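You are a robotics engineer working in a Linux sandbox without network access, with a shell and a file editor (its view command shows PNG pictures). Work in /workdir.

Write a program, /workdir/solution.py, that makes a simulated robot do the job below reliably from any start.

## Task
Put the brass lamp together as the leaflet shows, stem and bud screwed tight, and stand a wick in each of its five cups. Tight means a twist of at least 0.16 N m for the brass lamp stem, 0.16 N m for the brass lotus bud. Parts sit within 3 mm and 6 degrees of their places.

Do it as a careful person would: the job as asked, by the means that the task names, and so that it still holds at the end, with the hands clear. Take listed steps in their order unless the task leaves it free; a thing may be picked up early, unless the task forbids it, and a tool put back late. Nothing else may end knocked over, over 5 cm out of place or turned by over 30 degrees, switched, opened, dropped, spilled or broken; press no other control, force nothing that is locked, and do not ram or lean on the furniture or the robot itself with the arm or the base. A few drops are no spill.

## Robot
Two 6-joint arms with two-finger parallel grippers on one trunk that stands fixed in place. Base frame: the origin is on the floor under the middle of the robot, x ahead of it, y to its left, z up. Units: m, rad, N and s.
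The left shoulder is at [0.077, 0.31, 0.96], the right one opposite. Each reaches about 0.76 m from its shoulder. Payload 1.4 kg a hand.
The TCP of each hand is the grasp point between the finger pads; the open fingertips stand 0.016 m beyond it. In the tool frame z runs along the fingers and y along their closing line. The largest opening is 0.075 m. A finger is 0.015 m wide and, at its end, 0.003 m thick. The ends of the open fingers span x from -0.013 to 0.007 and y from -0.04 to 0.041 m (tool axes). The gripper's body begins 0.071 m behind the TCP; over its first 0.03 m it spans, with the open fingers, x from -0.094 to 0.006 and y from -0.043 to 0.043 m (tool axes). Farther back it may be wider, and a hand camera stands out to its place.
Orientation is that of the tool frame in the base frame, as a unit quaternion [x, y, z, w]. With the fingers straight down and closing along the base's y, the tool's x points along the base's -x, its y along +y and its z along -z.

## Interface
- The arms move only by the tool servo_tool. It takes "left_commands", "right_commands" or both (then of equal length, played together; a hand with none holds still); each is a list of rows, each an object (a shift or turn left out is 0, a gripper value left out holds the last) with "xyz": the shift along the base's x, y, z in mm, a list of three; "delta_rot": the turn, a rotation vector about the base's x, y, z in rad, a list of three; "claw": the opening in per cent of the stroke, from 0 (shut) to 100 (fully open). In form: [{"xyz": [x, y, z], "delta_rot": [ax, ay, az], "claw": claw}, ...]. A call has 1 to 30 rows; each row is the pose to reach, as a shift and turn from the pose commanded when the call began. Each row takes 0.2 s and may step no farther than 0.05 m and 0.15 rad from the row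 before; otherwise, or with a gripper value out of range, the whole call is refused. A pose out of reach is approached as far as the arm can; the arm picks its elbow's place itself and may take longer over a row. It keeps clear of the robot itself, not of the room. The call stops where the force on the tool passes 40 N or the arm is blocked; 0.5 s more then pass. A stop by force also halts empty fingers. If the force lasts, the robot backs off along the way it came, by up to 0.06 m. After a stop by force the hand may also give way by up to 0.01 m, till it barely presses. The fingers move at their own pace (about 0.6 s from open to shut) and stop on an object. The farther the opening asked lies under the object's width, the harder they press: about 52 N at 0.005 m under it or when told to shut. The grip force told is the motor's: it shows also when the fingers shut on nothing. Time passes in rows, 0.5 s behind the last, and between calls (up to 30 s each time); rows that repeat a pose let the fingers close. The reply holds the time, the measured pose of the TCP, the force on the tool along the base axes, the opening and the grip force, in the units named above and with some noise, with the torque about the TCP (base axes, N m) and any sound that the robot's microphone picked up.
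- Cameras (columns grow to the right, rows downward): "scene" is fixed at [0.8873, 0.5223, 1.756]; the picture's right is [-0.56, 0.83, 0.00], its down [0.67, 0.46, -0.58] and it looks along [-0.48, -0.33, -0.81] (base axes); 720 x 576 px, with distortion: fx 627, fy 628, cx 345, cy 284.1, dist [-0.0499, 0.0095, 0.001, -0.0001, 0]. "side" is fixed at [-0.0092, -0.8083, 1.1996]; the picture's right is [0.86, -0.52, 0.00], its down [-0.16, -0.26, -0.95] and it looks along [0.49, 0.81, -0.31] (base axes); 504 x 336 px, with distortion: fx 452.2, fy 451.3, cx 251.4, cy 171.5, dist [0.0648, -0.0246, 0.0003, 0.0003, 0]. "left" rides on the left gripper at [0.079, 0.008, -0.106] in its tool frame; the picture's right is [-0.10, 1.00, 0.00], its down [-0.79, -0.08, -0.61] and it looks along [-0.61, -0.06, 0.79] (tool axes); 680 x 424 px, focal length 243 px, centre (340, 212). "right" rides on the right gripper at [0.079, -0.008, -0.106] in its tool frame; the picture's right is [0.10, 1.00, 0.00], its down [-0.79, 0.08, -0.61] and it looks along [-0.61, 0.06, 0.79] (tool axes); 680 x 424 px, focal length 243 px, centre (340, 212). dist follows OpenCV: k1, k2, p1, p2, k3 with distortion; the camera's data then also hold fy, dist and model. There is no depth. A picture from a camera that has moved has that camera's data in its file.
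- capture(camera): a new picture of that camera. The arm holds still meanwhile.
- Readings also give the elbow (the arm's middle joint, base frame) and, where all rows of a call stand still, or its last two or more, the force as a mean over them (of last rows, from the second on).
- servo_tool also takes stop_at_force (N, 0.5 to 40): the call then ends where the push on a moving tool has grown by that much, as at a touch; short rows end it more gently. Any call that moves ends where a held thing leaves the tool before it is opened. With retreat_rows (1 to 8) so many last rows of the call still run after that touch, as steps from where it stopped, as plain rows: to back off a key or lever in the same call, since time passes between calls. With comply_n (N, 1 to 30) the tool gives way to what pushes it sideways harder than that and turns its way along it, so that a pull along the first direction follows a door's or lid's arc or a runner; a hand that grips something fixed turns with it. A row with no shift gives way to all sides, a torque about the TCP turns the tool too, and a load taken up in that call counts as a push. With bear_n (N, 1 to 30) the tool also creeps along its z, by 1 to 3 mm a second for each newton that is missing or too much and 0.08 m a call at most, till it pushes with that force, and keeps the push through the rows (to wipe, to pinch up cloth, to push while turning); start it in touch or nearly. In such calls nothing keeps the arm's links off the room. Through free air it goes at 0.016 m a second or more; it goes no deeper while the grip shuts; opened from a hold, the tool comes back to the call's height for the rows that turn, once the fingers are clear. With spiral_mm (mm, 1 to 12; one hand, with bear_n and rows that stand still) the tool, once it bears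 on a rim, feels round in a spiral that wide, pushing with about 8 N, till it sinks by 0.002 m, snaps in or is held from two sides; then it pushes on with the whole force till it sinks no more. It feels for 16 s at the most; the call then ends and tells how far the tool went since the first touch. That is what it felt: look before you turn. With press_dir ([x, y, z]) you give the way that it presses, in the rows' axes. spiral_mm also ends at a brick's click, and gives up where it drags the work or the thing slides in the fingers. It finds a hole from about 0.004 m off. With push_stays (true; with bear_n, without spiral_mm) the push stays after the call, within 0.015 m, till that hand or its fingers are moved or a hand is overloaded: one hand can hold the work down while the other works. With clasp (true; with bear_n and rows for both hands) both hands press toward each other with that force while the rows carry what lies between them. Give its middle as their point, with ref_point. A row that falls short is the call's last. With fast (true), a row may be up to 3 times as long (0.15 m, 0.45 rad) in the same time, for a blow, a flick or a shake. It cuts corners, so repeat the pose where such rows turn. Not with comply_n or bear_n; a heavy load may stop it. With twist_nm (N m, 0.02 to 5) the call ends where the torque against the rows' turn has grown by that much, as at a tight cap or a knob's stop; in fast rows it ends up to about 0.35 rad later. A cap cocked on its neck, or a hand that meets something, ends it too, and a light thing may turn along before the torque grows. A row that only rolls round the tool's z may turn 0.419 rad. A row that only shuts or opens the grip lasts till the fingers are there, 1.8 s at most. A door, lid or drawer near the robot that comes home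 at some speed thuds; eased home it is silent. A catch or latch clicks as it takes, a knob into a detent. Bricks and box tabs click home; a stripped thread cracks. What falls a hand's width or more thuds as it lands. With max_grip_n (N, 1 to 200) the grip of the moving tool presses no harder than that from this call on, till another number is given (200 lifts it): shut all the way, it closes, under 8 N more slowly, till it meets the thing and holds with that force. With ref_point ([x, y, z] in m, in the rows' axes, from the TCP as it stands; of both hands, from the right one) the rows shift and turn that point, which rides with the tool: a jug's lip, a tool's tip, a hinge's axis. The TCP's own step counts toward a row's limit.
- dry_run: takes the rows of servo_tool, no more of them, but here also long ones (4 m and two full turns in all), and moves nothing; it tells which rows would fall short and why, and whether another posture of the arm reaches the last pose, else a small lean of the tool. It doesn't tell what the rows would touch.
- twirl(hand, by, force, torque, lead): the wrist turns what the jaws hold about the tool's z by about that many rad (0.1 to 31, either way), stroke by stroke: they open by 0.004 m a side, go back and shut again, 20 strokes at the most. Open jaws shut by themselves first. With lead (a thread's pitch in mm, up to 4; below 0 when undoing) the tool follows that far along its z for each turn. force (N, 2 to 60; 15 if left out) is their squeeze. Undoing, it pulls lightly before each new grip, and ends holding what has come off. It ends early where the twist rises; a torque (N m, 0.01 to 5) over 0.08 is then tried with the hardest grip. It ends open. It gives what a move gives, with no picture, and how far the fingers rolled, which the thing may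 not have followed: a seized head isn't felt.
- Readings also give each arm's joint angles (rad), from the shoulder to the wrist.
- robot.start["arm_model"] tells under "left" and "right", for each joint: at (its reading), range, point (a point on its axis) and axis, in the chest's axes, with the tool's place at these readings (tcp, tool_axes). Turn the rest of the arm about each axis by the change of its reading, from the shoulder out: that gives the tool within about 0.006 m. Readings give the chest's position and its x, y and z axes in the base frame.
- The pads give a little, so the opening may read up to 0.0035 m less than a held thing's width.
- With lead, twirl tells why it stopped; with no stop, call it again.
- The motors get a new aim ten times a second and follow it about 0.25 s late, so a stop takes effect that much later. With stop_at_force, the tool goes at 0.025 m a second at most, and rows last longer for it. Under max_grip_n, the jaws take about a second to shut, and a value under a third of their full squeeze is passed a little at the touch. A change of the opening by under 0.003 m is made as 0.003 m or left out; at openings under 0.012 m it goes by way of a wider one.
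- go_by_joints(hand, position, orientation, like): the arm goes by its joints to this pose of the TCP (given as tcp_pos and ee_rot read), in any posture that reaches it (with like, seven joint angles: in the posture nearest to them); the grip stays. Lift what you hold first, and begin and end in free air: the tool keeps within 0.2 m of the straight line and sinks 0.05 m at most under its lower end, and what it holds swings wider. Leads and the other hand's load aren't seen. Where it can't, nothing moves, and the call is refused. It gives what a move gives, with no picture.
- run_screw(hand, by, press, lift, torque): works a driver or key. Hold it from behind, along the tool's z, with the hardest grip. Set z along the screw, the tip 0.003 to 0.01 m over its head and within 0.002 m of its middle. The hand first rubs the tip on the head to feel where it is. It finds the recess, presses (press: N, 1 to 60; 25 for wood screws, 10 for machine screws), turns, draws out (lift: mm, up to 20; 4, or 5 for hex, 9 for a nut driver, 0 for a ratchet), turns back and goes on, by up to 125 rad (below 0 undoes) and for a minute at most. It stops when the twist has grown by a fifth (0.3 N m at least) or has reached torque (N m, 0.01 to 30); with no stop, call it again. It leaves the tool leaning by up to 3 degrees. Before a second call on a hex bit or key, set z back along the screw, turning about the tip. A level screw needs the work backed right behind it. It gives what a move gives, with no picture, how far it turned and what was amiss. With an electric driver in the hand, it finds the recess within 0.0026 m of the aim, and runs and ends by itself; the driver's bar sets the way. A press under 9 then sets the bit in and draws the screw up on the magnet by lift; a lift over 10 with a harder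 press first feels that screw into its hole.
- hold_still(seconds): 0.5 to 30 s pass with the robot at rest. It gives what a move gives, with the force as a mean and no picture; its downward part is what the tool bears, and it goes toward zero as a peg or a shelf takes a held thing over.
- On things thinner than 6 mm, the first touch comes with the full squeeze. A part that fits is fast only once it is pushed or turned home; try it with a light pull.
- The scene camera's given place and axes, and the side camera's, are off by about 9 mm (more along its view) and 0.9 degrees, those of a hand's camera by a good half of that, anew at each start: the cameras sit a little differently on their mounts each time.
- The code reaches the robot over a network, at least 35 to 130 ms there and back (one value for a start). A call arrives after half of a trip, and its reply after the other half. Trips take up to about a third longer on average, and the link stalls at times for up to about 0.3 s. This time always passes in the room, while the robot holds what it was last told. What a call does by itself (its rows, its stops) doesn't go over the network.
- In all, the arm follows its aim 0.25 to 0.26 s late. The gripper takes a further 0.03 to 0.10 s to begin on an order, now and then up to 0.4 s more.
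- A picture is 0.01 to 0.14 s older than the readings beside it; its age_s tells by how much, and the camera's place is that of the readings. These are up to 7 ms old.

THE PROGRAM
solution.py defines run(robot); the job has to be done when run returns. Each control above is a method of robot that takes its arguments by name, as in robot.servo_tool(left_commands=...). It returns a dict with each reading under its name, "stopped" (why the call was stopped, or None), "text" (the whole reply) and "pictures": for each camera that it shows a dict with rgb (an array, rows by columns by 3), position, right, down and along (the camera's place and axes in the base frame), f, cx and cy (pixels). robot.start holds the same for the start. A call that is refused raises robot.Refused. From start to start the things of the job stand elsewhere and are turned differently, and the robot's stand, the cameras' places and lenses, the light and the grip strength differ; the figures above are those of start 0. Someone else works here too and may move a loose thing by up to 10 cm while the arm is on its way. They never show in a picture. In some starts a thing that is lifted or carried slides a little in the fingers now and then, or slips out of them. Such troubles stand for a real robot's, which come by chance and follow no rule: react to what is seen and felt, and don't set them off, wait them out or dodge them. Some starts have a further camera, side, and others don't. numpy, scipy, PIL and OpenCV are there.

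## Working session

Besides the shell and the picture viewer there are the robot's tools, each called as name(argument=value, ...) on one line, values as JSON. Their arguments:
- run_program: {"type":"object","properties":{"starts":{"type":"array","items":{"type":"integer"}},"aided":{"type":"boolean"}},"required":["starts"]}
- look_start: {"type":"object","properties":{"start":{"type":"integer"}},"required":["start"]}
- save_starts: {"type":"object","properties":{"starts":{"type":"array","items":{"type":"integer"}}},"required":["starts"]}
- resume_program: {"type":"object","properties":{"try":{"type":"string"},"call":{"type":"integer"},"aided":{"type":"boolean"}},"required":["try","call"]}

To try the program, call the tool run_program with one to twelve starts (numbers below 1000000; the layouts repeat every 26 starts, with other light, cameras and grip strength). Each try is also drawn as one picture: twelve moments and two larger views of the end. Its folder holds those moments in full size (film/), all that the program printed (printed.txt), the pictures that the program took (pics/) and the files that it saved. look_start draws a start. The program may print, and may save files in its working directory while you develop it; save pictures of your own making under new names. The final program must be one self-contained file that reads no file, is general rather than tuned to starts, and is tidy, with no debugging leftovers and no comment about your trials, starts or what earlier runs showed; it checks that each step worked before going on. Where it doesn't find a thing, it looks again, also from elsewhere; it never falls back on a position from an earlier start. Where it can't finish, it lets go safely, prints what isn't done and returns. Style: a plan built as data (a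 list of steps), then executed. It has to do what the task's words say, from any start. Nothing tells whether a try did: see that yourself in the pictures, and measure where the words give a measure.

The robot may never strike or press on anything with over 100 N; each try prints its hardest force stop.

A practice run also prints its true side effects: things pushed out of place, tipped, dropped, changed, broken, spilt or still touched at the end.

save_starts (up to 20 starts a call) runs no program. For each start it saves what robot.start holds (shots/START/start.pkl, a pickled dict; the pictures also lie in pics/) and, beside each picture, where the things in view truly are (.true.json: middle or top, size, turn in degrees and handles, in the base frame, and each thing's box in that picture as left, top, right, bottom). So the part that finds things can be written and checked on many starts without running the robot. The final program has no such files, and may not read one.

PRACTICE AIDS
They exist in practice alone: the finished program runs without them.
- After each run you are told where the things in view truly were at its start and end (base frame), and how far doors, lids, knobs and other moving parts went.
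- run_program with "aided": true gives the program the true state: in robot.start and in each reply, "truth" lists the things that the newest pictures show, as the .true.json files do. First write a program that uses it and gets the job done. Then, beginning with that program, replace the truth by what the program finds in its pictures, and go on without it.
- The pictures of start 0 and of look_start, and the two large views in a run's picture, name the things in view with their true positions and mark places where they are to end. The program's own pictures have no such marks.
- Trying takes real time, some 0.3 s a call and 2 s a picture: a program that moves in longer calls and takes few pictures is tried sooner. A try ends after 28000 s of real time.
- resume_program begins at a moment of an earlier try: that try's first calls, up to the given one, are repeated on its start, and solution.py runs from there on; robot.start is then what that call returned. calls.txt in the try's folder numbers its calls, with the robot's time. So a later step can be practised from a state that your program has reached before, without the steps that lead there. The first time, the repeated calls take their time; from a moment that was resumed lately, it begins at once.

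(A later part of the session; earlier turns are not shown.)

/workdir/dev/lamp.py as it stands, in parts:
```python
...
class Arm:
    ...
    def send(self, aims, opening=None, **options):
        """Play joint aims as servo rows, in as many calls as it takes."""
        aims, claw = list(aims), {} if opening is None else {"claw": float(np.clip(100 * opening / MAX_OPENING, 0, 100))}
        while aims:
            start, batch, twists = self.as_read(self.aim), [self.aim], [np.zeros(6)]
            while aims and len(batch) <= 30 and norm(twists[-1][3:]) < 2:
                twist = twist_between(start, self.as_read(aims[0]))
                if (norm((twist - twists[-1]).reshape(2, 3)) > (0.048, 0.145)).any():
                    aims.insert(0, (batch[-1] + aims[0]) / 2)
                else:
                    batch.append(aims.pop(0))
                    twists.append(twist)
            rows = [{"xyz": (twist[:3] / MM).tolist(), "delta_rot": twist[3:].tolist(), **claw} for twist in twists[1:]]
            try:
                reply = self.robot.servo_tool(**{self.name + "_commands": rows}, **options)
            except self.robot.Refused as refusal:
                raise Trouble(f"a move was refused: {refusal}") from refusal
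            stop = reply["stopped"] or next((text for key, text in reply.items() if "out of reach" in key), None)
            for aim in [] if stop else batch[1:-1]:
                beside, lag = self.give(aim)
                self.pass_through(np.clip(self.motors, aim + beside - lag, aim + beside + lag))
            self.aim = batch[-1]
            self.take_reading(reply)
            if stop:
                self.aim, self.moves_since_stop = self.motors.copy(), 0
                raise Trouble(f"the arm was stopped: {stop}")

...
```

View /tmp/ends.png

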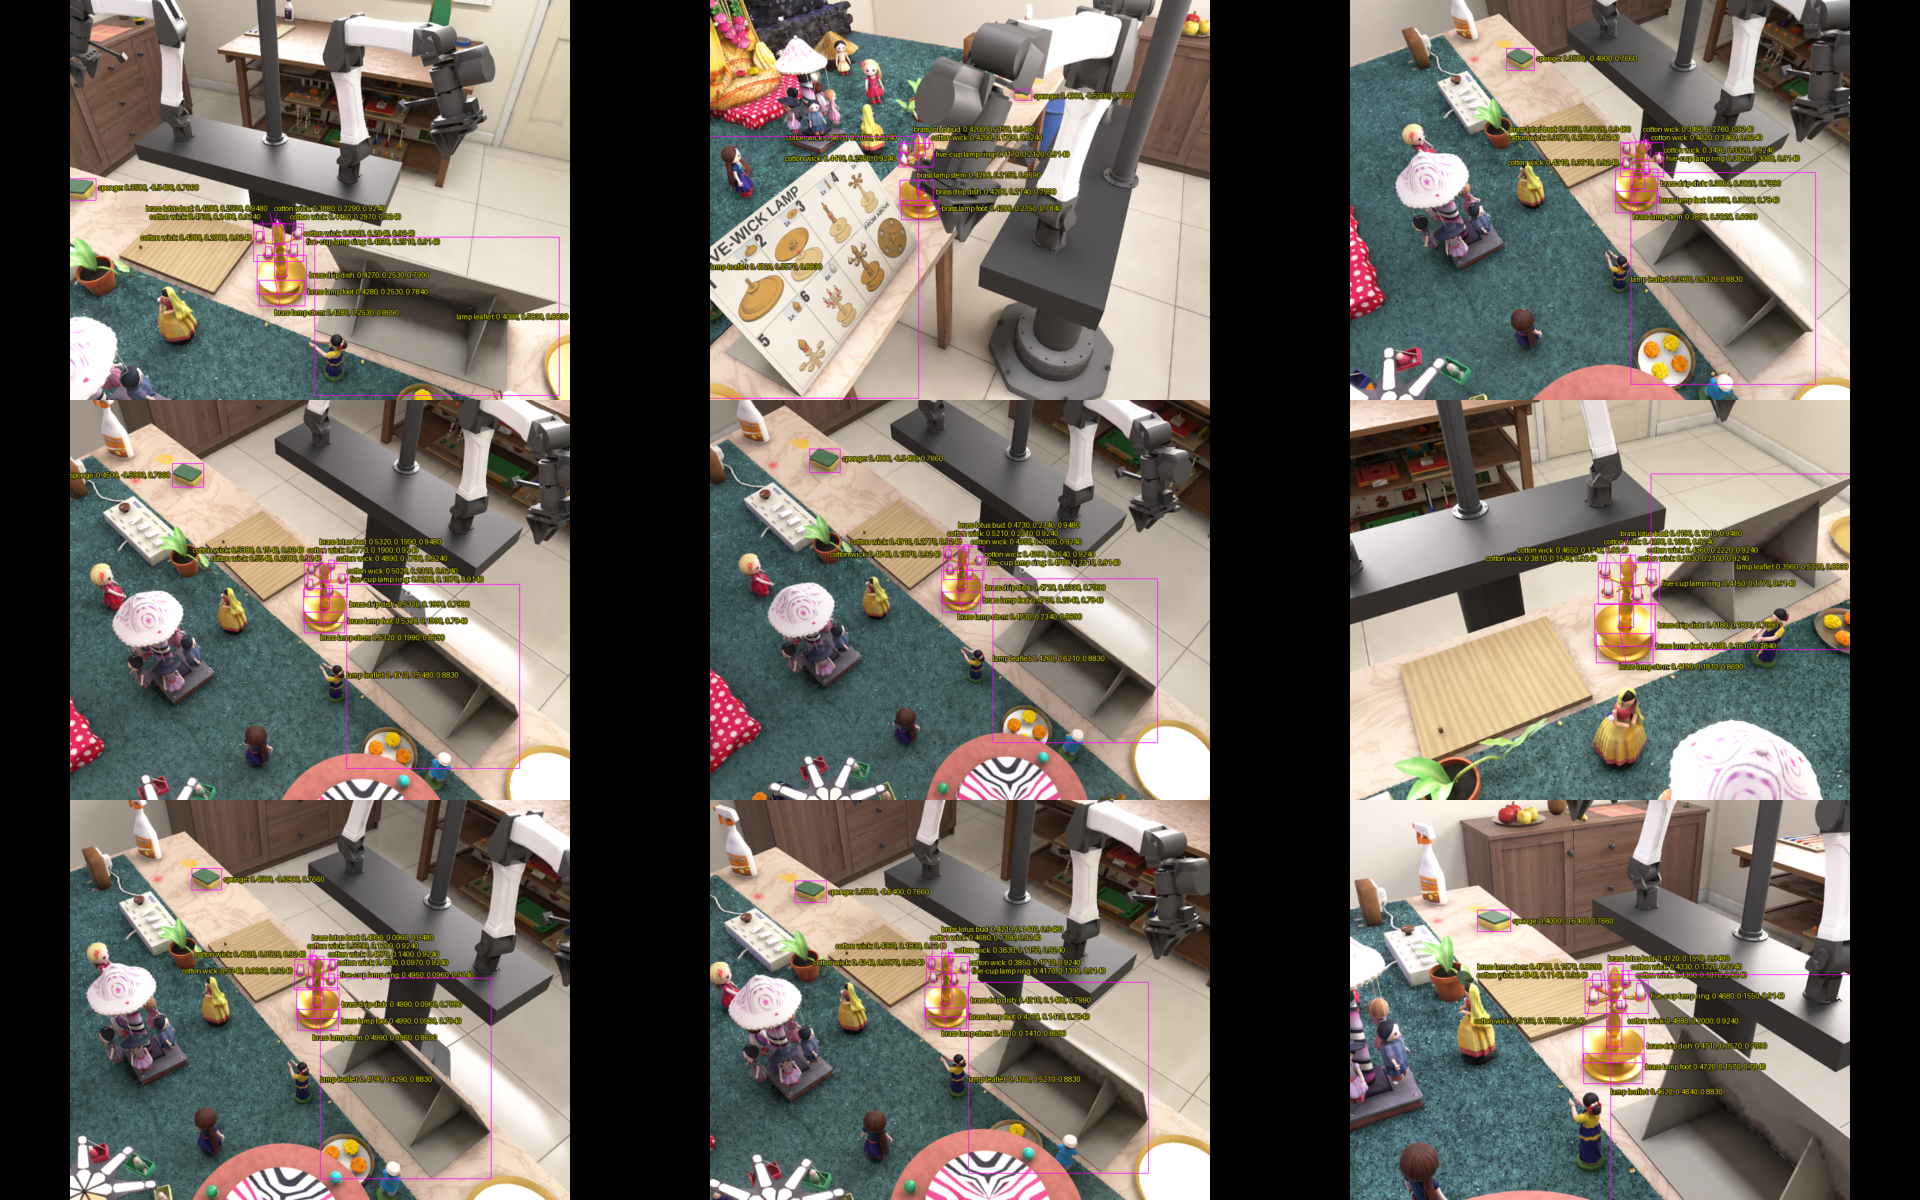

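View /workdir/runs/035_start211/film.png

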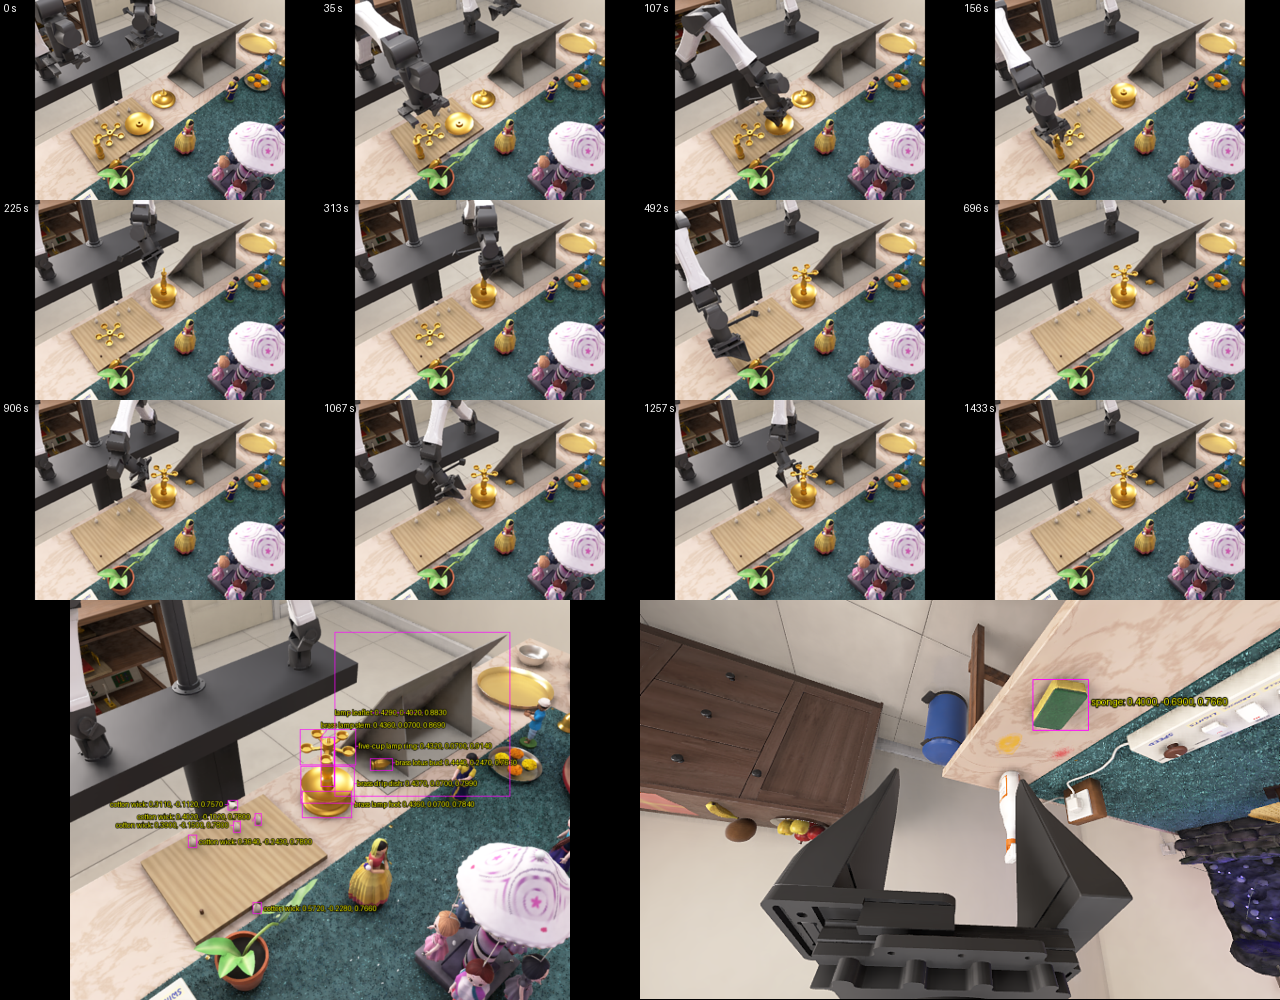

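```bash
cd /workdir; awk '$2>560 && $2<700' runs/035_start211/calls.txt | tr '\n' ';' | sed 's/servo_tool/s/g'; echo; ls runs/035_start211/pics | grep png | tr '\n' ' ' | cut -c1-3000; echo; cat runs/035_start211/pics/$(ls runs/035_start211/pics | grep json | tail -1) | head -c 600; for s in 210 215 216 217 218 219; do ls runs/035_start$s/pics | grep -c png; done
```

```text
295 563.0 s s;296 564.8 s s;297 564.9 s capture;298 568.8 s s;299 568.9 s capture;300 572.3 s s;301 572.3 s capture;302 575.5 s s;303 576.2 s s;304 577.0 s s;305 577.9 s s;306 585.5 s s;307 585.5 s capture;308 588.9 s s;309 589.0 s capture;310 594.5 s s;311 594.6 s capture;312 598.8 s s;313 598.9 s capture;314 602.5 s s;315 603.5 s s;316 604.3 s s;317 605.3 s s;318 608.4 s s;319 608.5 s capture;320 612.5 s s;321 612.6 s capture;322 620.5 s s;323 621.9 s s;324 626.7 s s;325 626.8 s capture;326 630.5 s s;327 630.5 s capture;328 636.1 s s;329 641.4 s s;330 646.4 s s;331 646.5 s capture;332 649.8 s s;333 649.8 s capture;334 656.5 s s;335 656.5 s capture;336 662.3 s s;337 663.7 s s;338 663.8 s capture;339 674.0 s s;340 674.0 s capture;341 680.8 s s;342 682.0 s s;343 682.0 s capture;344 695.8 s s;345 698.6 s s;
000_left.png 000_right.png 000_scene.png 000_side.png 003_left.png 006_left.png 008_left.png 011_left.png 013_left.png 016_left.png 018_left.png 022_right.png 024_right.png 027_right.png 029_right.png 032_right.png 034_right.png 037_right.png 039_right.png 042_right.png 044_right.png 048_right.png 051_right.png 053_right.png 064_right.png 066_right.png 069_right.png 074_right.png 078_right.png 081_right.png 083_right.png 086_right.png 088_right.png 098_right.png 100_right.png 103_right.png 108_right.png 111_right.png 116_right.png 118_right.png 120_right.png 122_right.png 128_left.png 131_left.png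 133_left.png 141_left.png 143_left.png 149_left.png 151_left.png 156_left.png 159_left.png 164_left.png 166_left.png 172_left.png 174_left.png 179_left.png 181_left.png 187_left.png 189_left.png 194_left.png 197_left.png 202_left.png 204_left.png 209_left.png 212_left.png 217_left.png 219_left.png 224_left.png 227_left.png 234_left.png 236_left.png 246_right.png 248_right.png 251_right.png 257_right.png 259_right.png 261_right.png 266_right.png 270_right.png 272_right.png 276_right.png 278_right.png 281_right.png 283_right.png 290_right.png 292_right.png 294_right.png 296_right.png 298_right.png 300_right.png 304_right.png 306_right.png 308_right.png 318_right.png 320_right.png 322_right.png 325_right.png 329_right.png 331_right.png 337_left.png 339_left.png 341_left.png 348_left.png 350_left.png 352_left.png 354_left.png 360_left.png 362_left.png 367_right.png 369_right.png 373_left.png 375_left.png 378_left.png 381_left.png 383_left.png 386_left.png 391_right.png 393_right.png 395_right.png 397_right.png 402_left.png 405_left.png 410_right.png 413_right.png 416_right.png 418_right.png 424_right.png 426_right.png 432_left.png 434_left.png 436_left.png 438_left.png 440_left.png 452_left.png 454_left.png 457_left.png 459_left.png 465_left.png 467_left.png 470_left.png 472_left.png 478_left.png 480_left.png 482_left.png 484_left.png 491_left.png 494_left.png 499_right.png 501_right.png 503_right.png 505_right.png 515_left.png 517_left.png 519_left.png 521_left.png 523_left.png 525_left.png 528_left.png 530_left.png 532_left.png 534_left.png 536_left.png 547_right.png 550_right.png 560_left.png 563_left.png 565_left.png 567_left.png 573_left.png 575_left.png 578_left.png 580_left.png 583_left.png 591_left.png 593_left.png 598_right.png 600_right.png 604_right.png 606_right.png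 615_left.png 617_left.png 619_left.png 621_left.png 623_left.png 625_left.png 632_left.png 634_left.png 636_left.png 638_left.png 

{"position": [0.4418, 0.1193, 1.0812], "right": [0.7934, -0.5935, 0.1356], "down": [-0.5658, -0.6367, 0.5238], "along": [-0.2246, -0.4923, -0.8409], "f": 243.1, "cx": 340.0, "cy": 212.0, "age_s": 0.067}197
196
183
217
190
234
```

View /workdir/runs/035_start210/film.png

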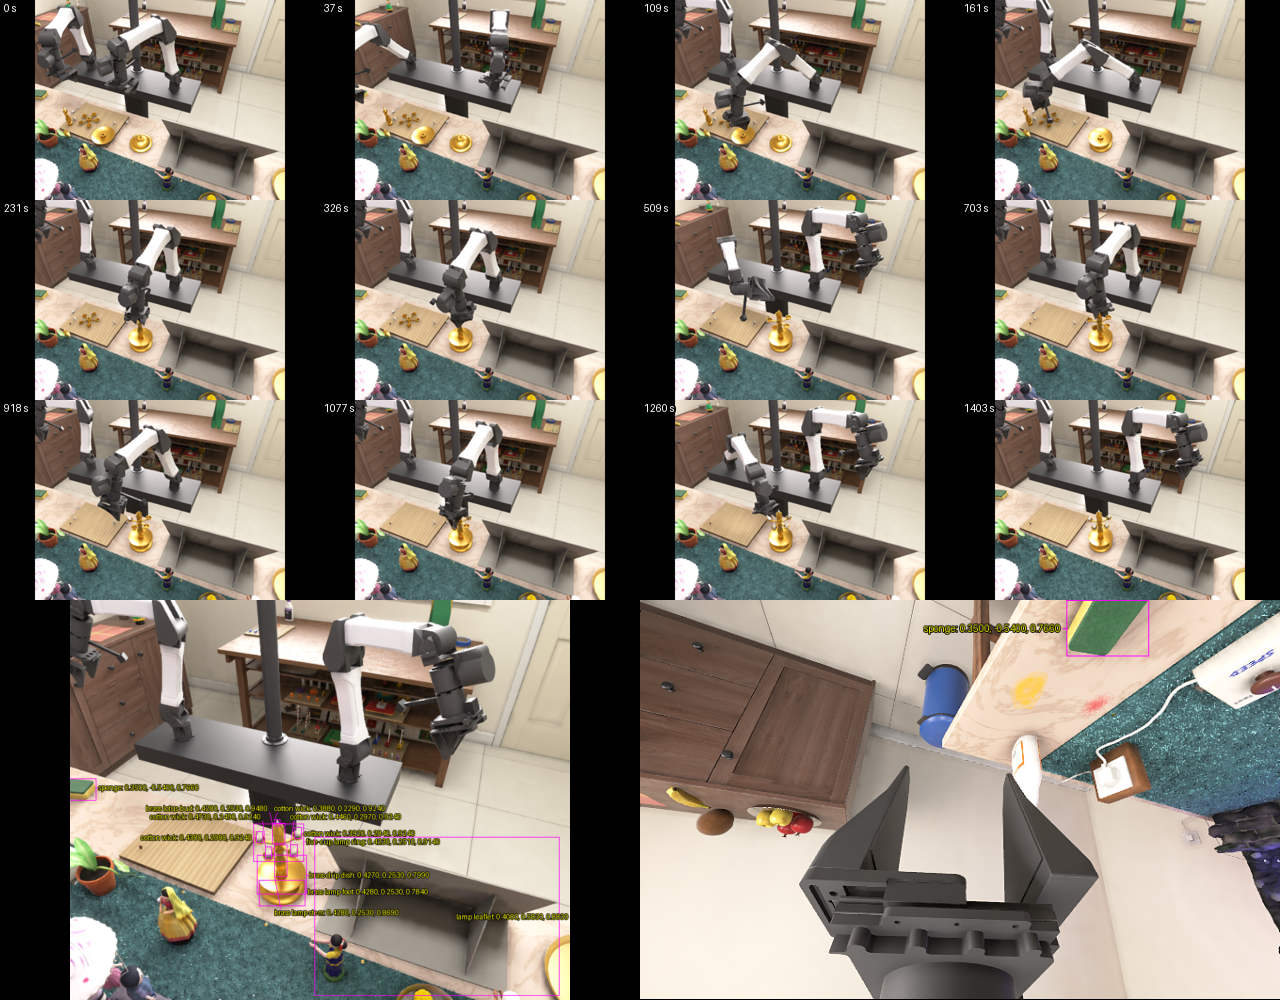

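```bash
cd /workdir; python - <<'E'
import glob,cv2,numpy as np
def sheet(s,pick,out,cols=6,size=(320,200)):
    fs=[f for f in sorted(glob.glob(f'runs/035_start{s}/pics/*.png')) if pick(int(f.split('/')[-1][:3]))]
    ims=[cv2.putText(cv2.resize(cv2.imread(f),size,interpolation=cv2.INTER_AREA),f.split('/')[-1][:5],(3,16),0,.55,(0,0,255),2) for f in fs]
    ims+=[np.zeros_like(ims[0])]*(-len(ims)%cols)
    cv2.imwrite(out,np.vstack([np.hstack(ims[k:k+cols]) for k in range(0,len(ims),cols)]))
sheet(211,lambda n:257<=n<=341,'/tmp/s211.png',5,(400,250))
for s in (210,216,217):
    L=[l.split() for l in open(f'runs/035_start{s}/calls.txt')]
    print(s,[f.split('/')[-1][:5] for f in sorted(glob.glob(f'runs/035_start{s}/pics/*.png'))][60:])
E
```

```text
210 ['210_l', '213_l', '222_l', '225_l', '233_l', '236_l', '238_l', '246_l', '248_l', '250_l', '255_l', '259_l', '261_l', '266_r', '269_r', '271_r', '275_r', '277_r', '286_r', '288_r', '290_r', '293_r', '297_r', '299_r', '302_r', '304_r', '308_l', '310_l', '313_l', '321_l', '324_l', '331_l', '334_l', '340_l', '343_l', '350_l', '353_l', '359_l', '362_l', '368_l', '372_l', '378_l', '381_l', '387_l', '390_l', '397_l', '400_l', '406_l', '409_l', '415_l', '419_l', '425_l', '428_l', '434_l', '437_l', '444_l', '447_l', '453_l', '456_l', '462_l', '465_l', '472_l', '475_l', '488_r', '491_r', '493_r', '502_r', '504_r', '506_r', '514_r', '516_r', '520_l', '522_l', '524_l', '530_l', '533_l', '535_l', '537_l', '541_r', '551_l', '553_l', '555_l', '563_l', '565_l', '567_l', '574_l', '576_l', '578_l', '580_l', '582_l', '589_l', '591_l', '593_l', '600_l', '602_l', '604_l', '606_l', '608_l', '616_l', '618_l', '620_l', '627_l', '629_l', '631_l', '633_l', '635_l', '642_l', '644_l', '646_l', '652_l', '655_l', '657_l', '659_l', '661_l', '667_l',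 '670_l', '675_r', '679_r', '681_r', '683_r', '692_l', '694_l', '696_l', '698_l', '704_l', '707_l', '709_l', '711_l', '713_l', '720_l', '722_l', '724_l', '730_l', '732_l', '734_l', '736_l', '738_l']
216 ['200_l', '202_l', '208_l', '210_l', '219_l', '221_l', '228_l', '231_l', '233_l', '239_l', '242_l', '244_l', '248_l', '252_l', '254_l', '260_r', '262_r', '264_r', '266_r', '269_r', '277_r', '279_r', '282_r', '285_r', '289_r', '291_r', '293_r', '295_r', '300_l', '302_l', '304_l', '310_l', '313_l', '318_l', '320_l', '325_l', '327_l', '333_l', '335_l', '340_l', '342_l', '347_l', '349_l', '355_l', '357_l', '362_l', '364_l', '369_l', '371_l', '377_l', '379_l', '384_l', '386_l', '391_l', '393_l', '399_l', '401_l', '406_l', '408_l', '413_l', '415_l', '420_l', '423_l', '428_l', '430_l', '435_l', '437_l', '442_l', '444_l', '450_l', '452_l', '460_l', '462_l', '472_r', '474_r', '479_l', '488_l', '498_r', '500_r', '502_r', '519_l', '521_l', '524_l', '532_l', '534_l', '536_l', '543_l', '545_l', '547_l', '550_l', '552_l', '559_l', '561_l', '563_l', '569_l', '571_l', '576_r', '578_r', '580_r', '588_r', '590_r', '592_r', '598_r', '600_r', '606_l', '608_l', '610_l', '617_l', '619_l', '621_l', '630_l', '632_l', '634_l', '636_l', '638_l', '645_l', '647_l', '649_l', '655_l', '657_l', '660_l', '662_l', '664_l']
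217 ['192_r', '194_r', '199_r', '202_r', '207_r', '209_r', '218_r', '220_r', '228_r', '230_r', '232_r', '239_r', '241_r', '243_r', '247_r', '252_r', '254_r', '260_l', '262_l', '264_l', '274_l', '276_l', '278_l', '282_l', '284_l', '288_l', '292_l', '296_l', '298_l', '302_l', '306_l', '311_l', '318_l', '331_l', '333_l', '335_l', '337_l', '340_l', '348_l', '350_l', '352_l', '356_l', '360_l', '362_l', '364_l', '366_l', '372_r', '374_r', '376_r', '383_r', '385_r', '390_r', '393_r', '398_r', '400_r', '405_r', '407_r', '412_r', '414_r', '419_r', '422_r', '427_r', '429_r', '434_r', '436_r', '441_r', '443_r', '448_r', '451_r', '456_r', '458_r', '463_r', '465_r', '470_r', '472_r', '477_r', '479_r', '485_r', '487_r', '492_r', '494_r', '499_r', '501_r', '506_r', '508_r', '514_r', '516_r', '521_r', '523_r', '528_r', '530_r', '535_r', '537_r', '542_r', '544_r', '550_r', '552_r', '557_r', '559_r', '564_r', '566_r', '571_r', '573_r', '580_r', '583_r', '590_r', '592_r', '599_r', '601_r', '603_r', '612_r', '623_l', '625_l', '628_l', '630_l', '632_l', '638_l', '640_l', '642_l', '649_l', '651_l', '657_r', '659_r', '661_r', '668_r', '670_r', '672_r', '681_r', '683_r', '685_r', '687_r', '689_r', '695_r', '697_r', '699_r', '707_r', '709_r', '712_r', '714_r', '716_r', '722_r', '724_r', '726_r', '732_r', '734_r', '739_l', '742_l', '744_l', '751_l', '755_l', '757_l', '759_l', '767_l', '769_l', '771_l', '773_l', '776_l']
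```

View /tmp/s211.png

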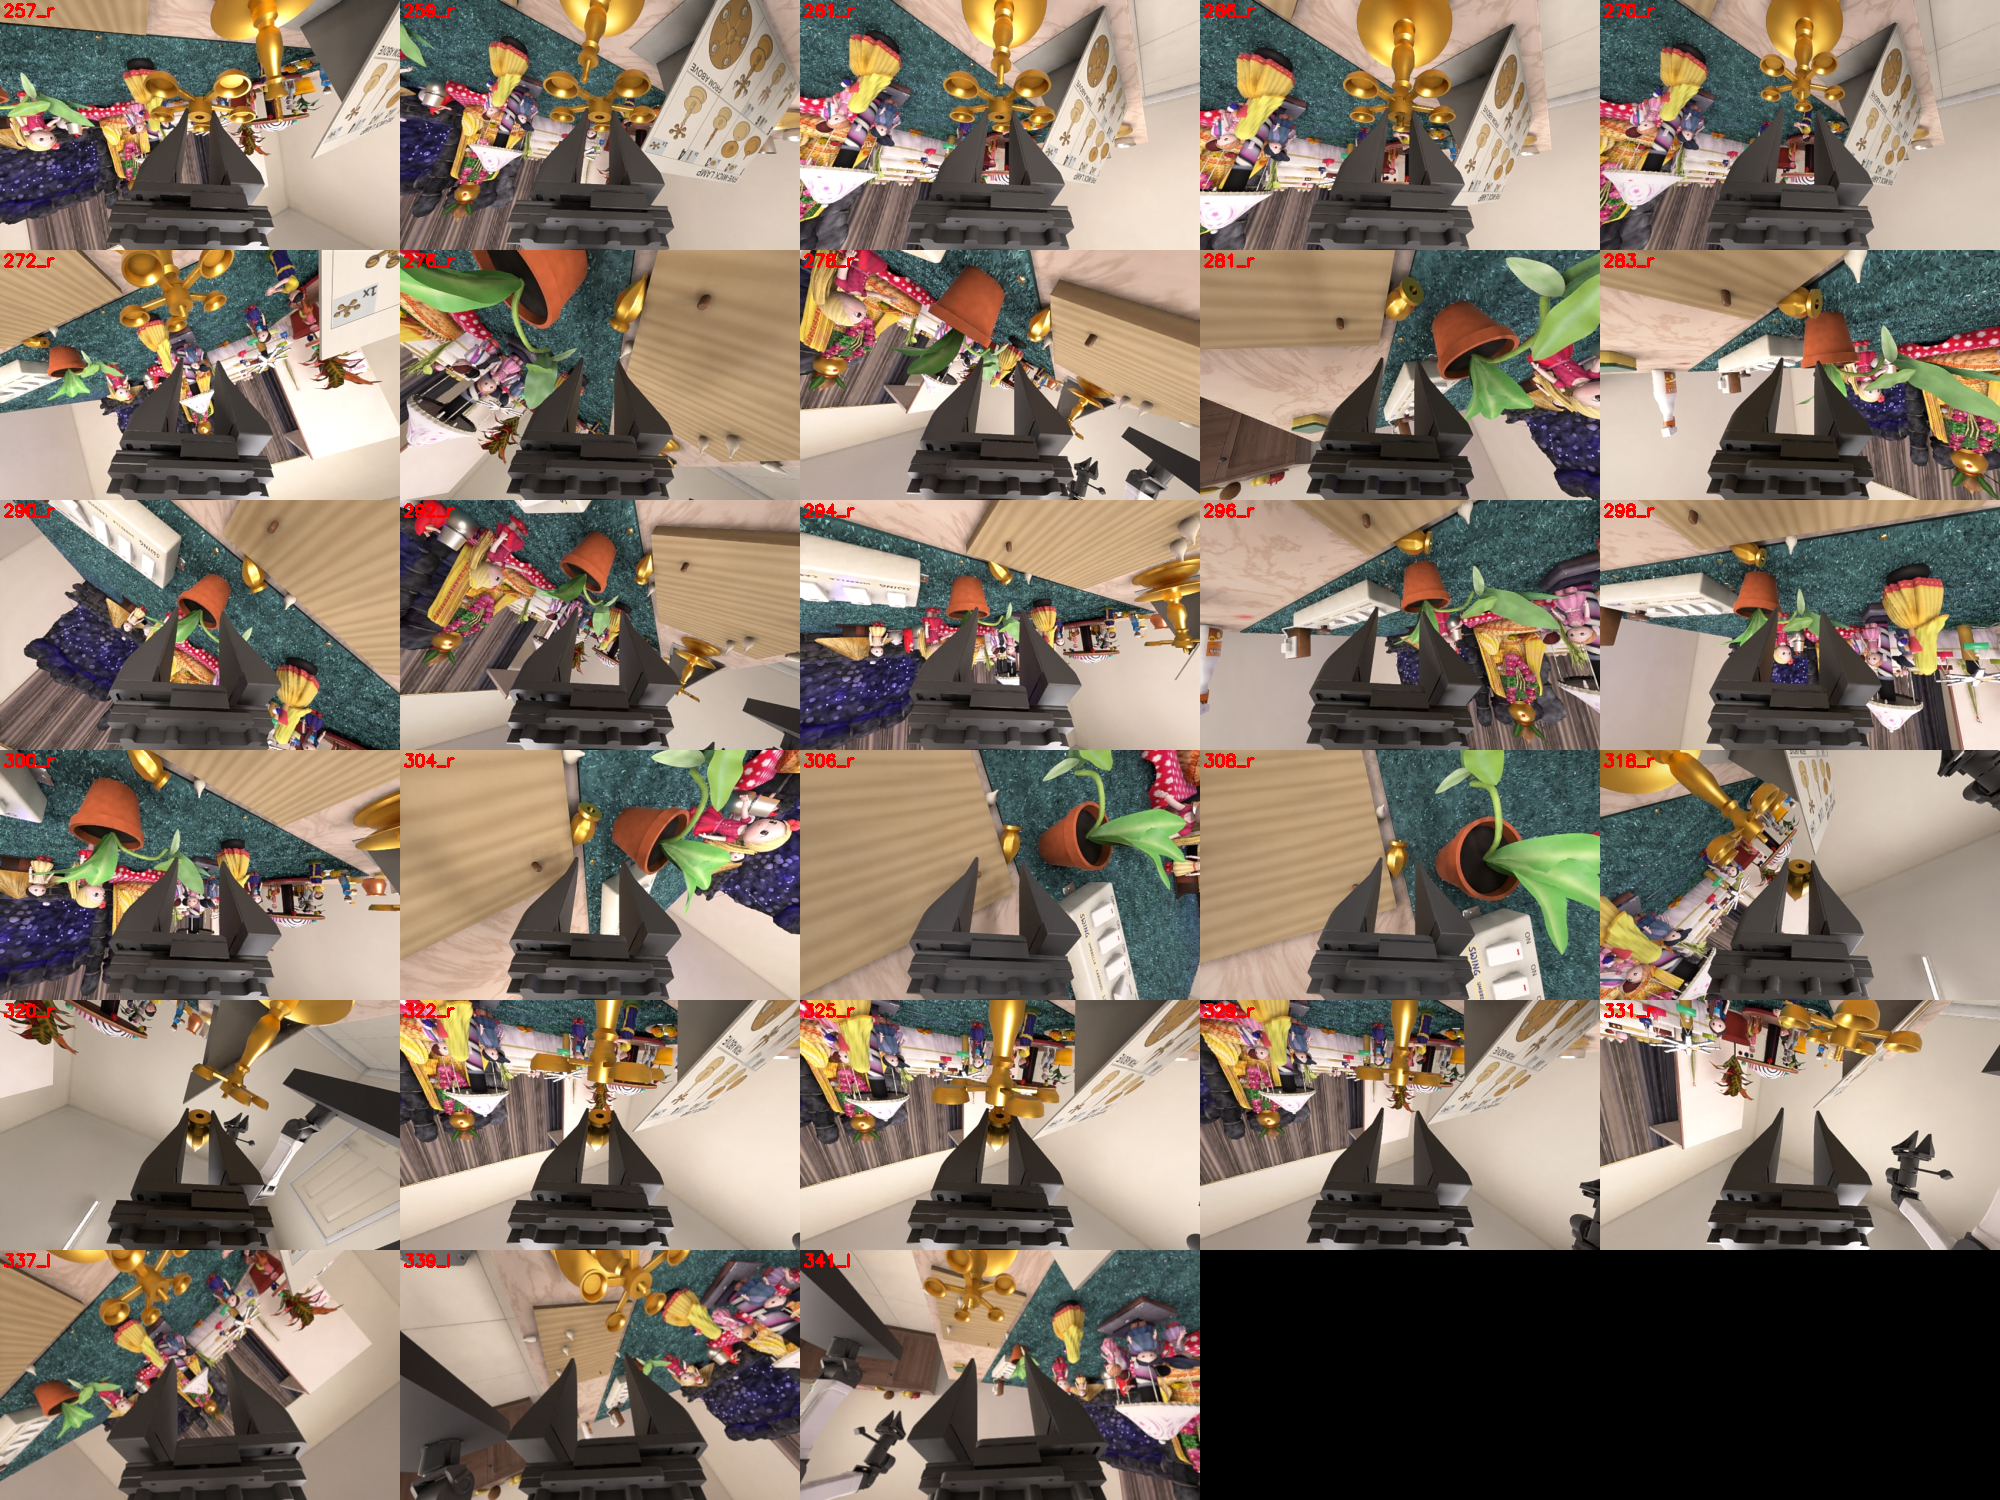

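```bash
cd /workdir; python - <<'E'
import glob,cv2,numpy as np
def sheet(picks,out,cols=6,size=(320,200)):
    ims=[]
    for s,pick in picks:
        fs=[f for f in sorted(glob.glob(f'runs/035_start{s}/pics/*.png')) if pick(int(f.split('/')[-1][:3]))]
        ims+=[cv2.putText(cv2.resize(cv2.imread(f),size,interpolation=cv2.INTER_AREA),f'{s} '+f.split('/')[-1][:5],(3,16),0,.55,(0,0,255),2) for f in fs]
    ims+=[np.zeros_like(ims[0])]*(-len(ims)%cols)
    cv2.imwrite(out,np.vstack([np.hstack(ims[k:k+cols]) for k in range(0,len(ims),cols)]))
sheet([(210,lambda n:520<=n<=582 or 661<=n<=698)],'/tmp/s210.png',6,(340,212))
sheet([(216,lambda n:460<=n<=524),(217,lambda n:274<=n<=366)],'/tmp/s216.png',6,(340,212))
E
```

```text
(no output)
```

View /tmp/s210.png

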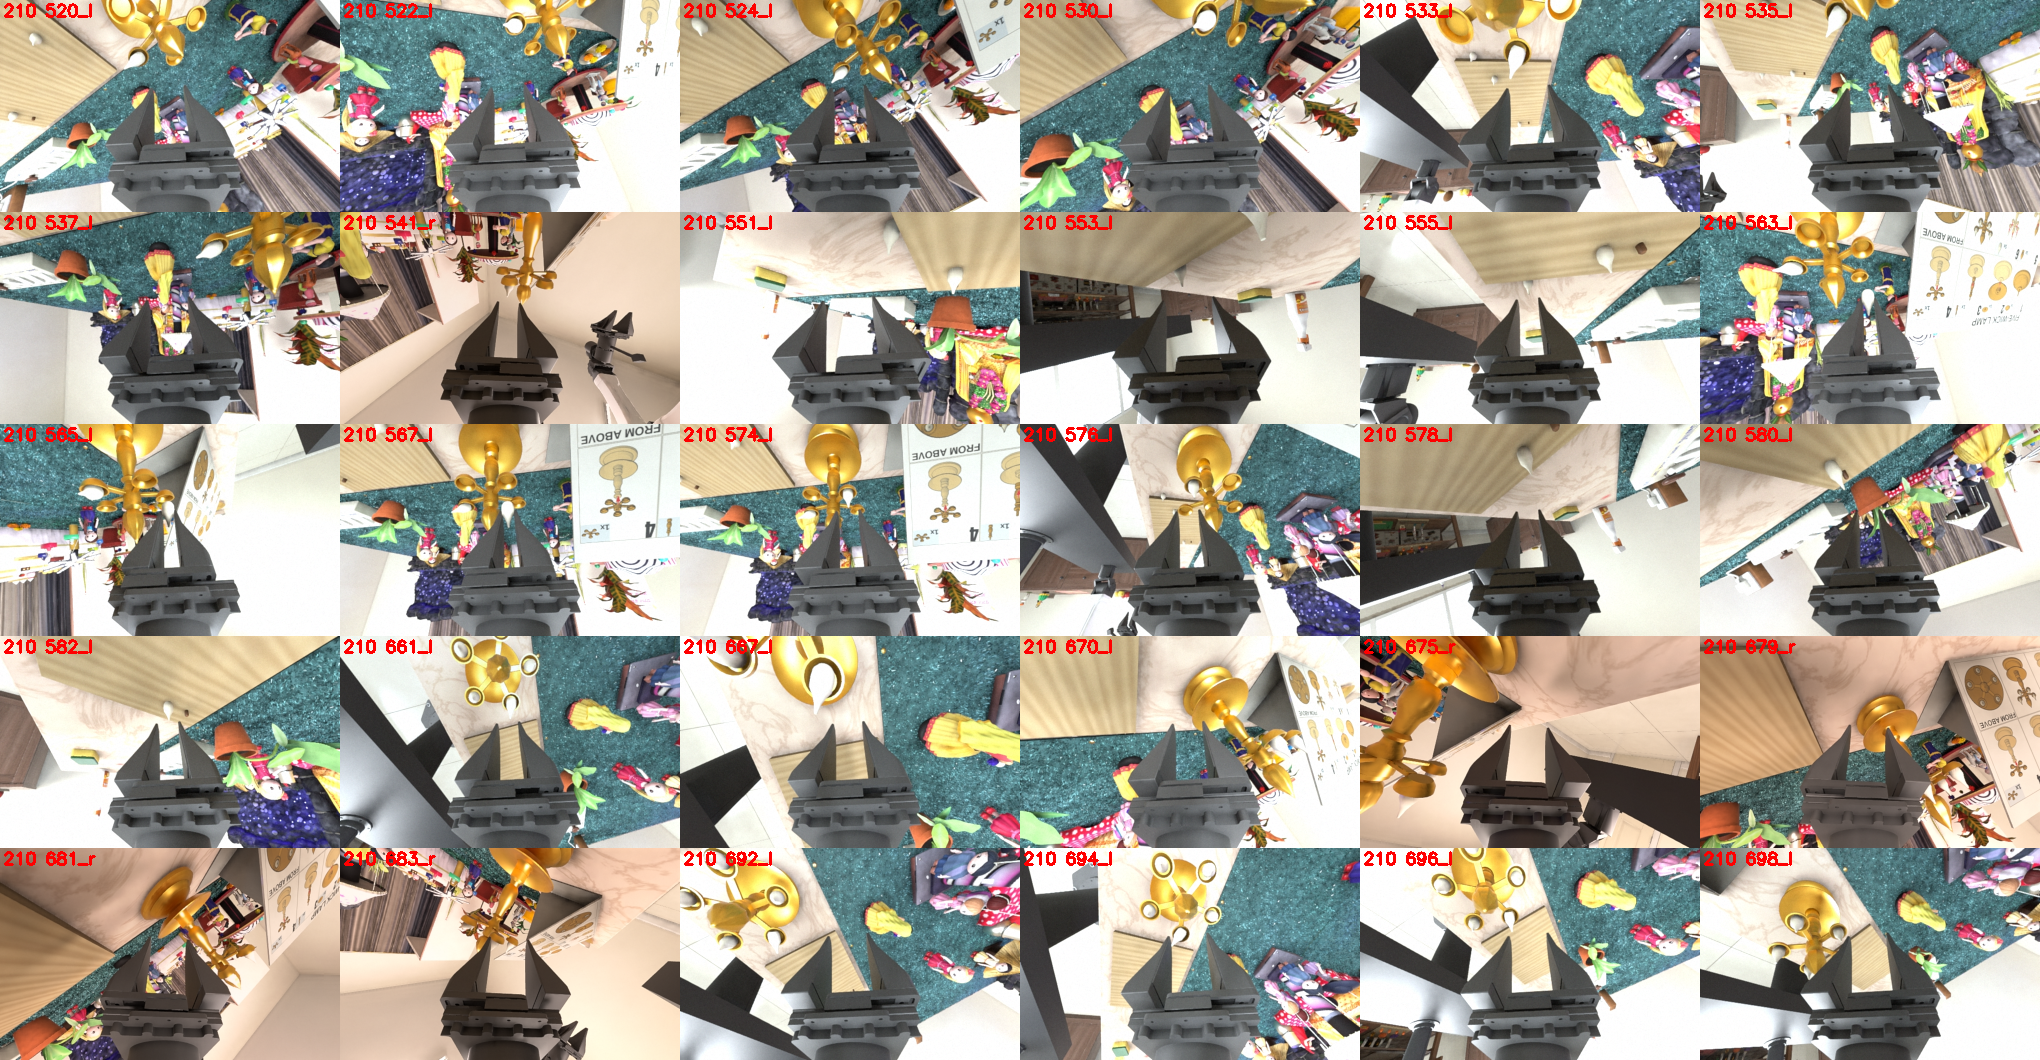

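View /tmp/s216.png

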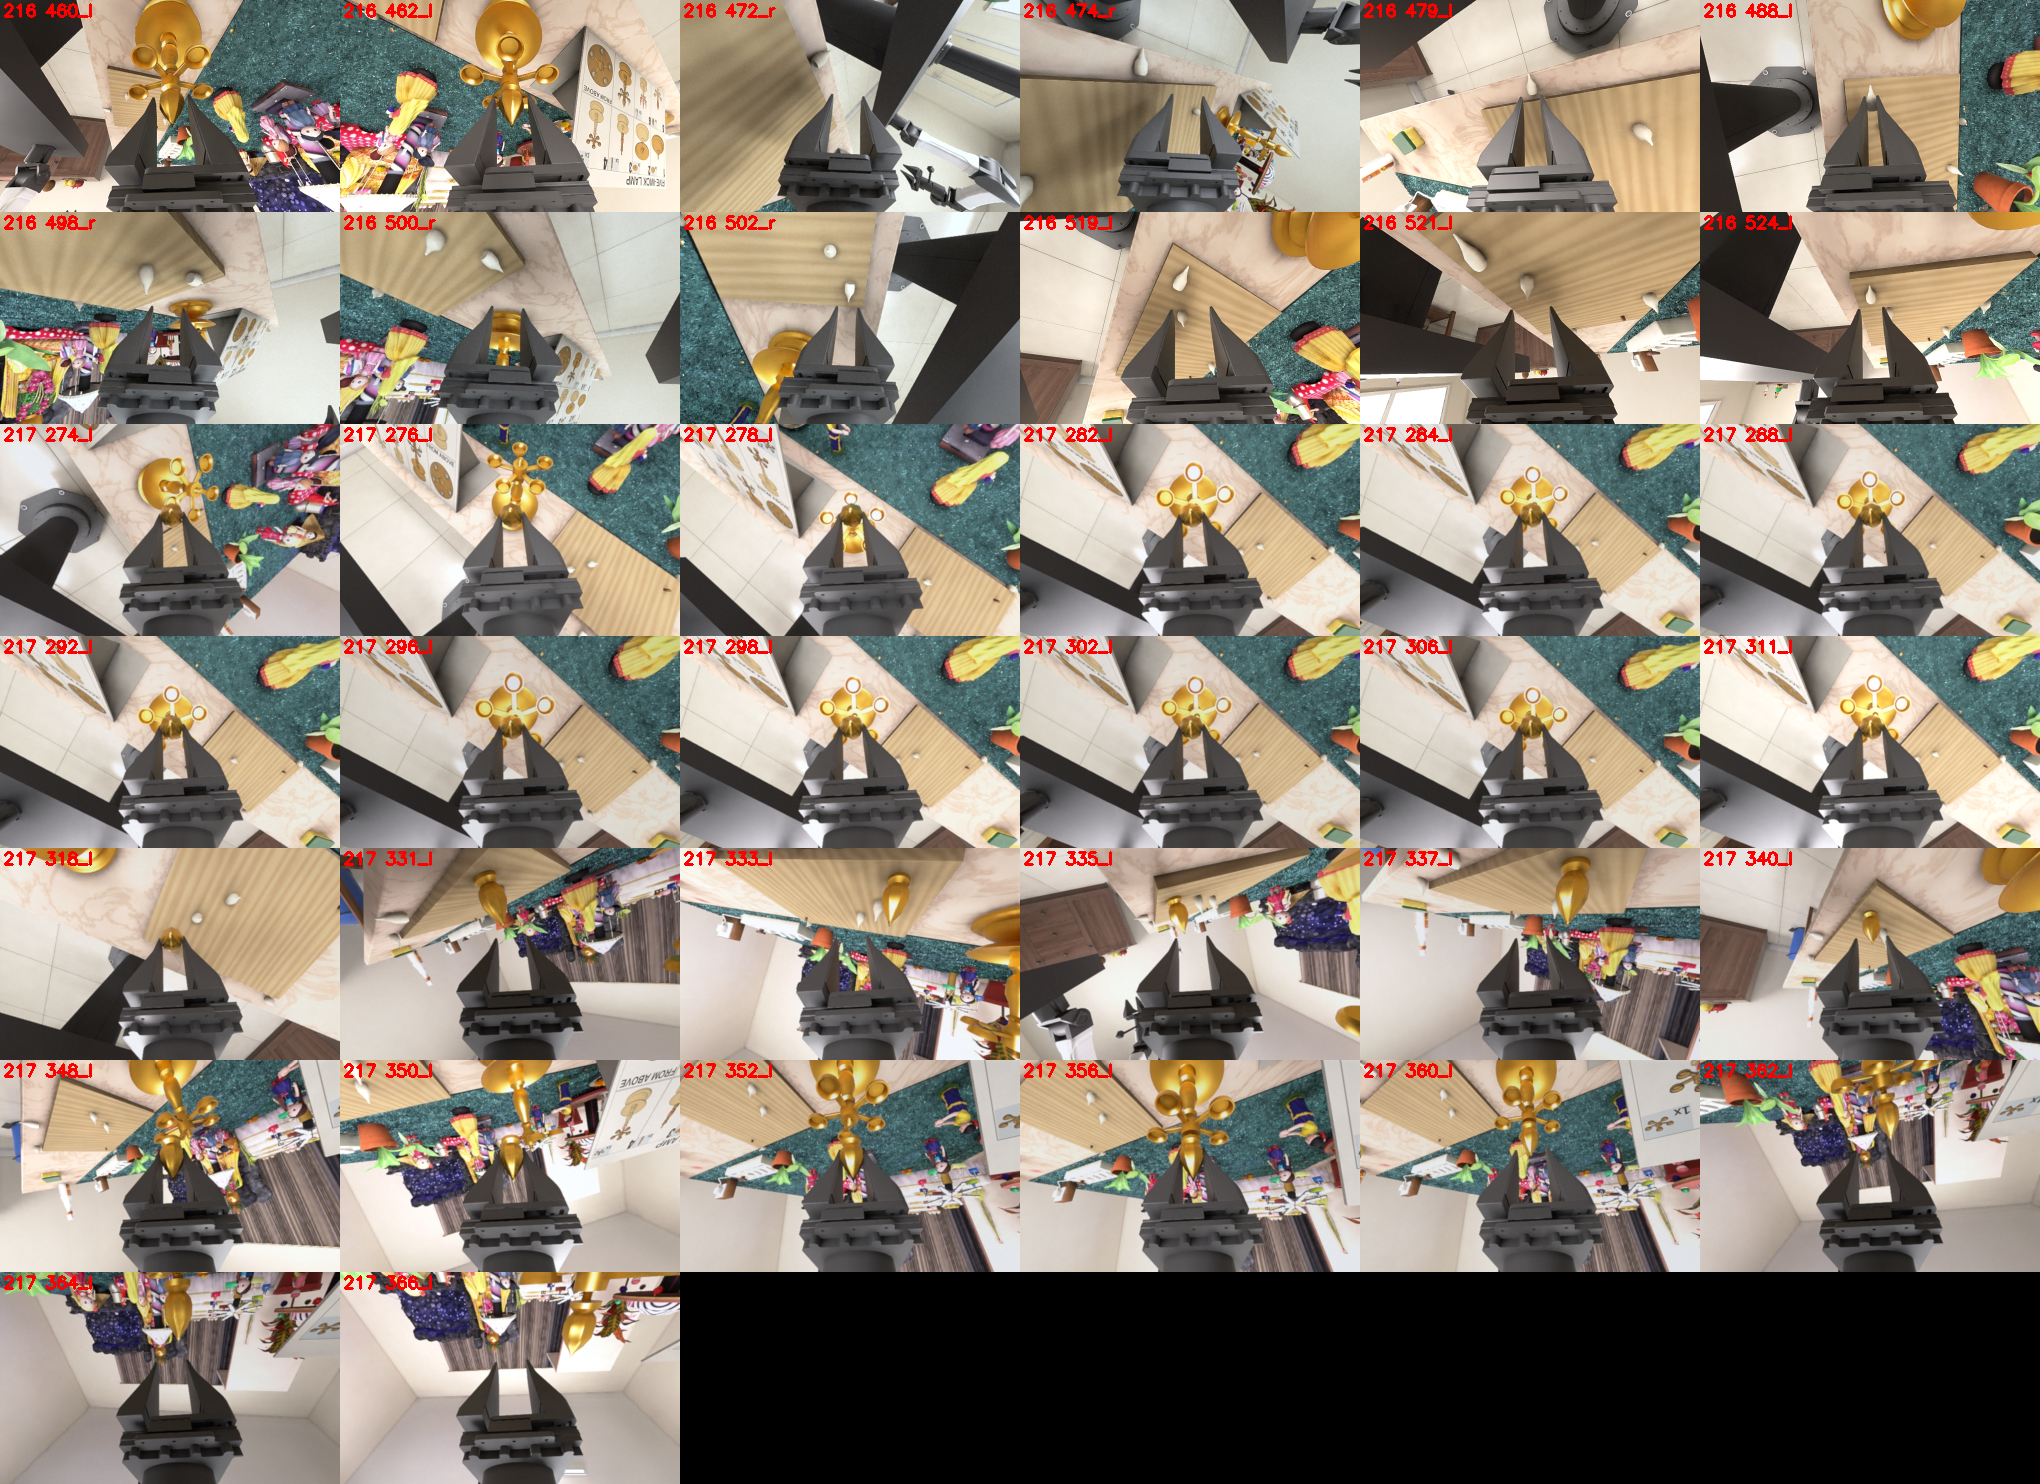

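```bash
cd /workdir; cmp solution.py runs/035_start219/solution.py && echo "identical to the tested file"; grep -n "^import\|^from" solution.py; grep -n -i -E "note\(|debug|pickle|open\(|imread|imwrite|np\.load|truth|TODO|start [0-9]|earlier run" solution.py || echo "no leftovers"
```

```text
identical to the tested file
9:from contextlib import suppress
10:from copy import copy
11:from dataclasses import dataclass
12:from functools import cache, cached_property
13:from itertools import combinations
15:import cv2
16:import numpy as np
17:from scipy import linalg, ndimage
18:from scipy.sparse.csgraph import shortest_path
19:from scipy.spatial.transform import Rotation
no leftovers
```

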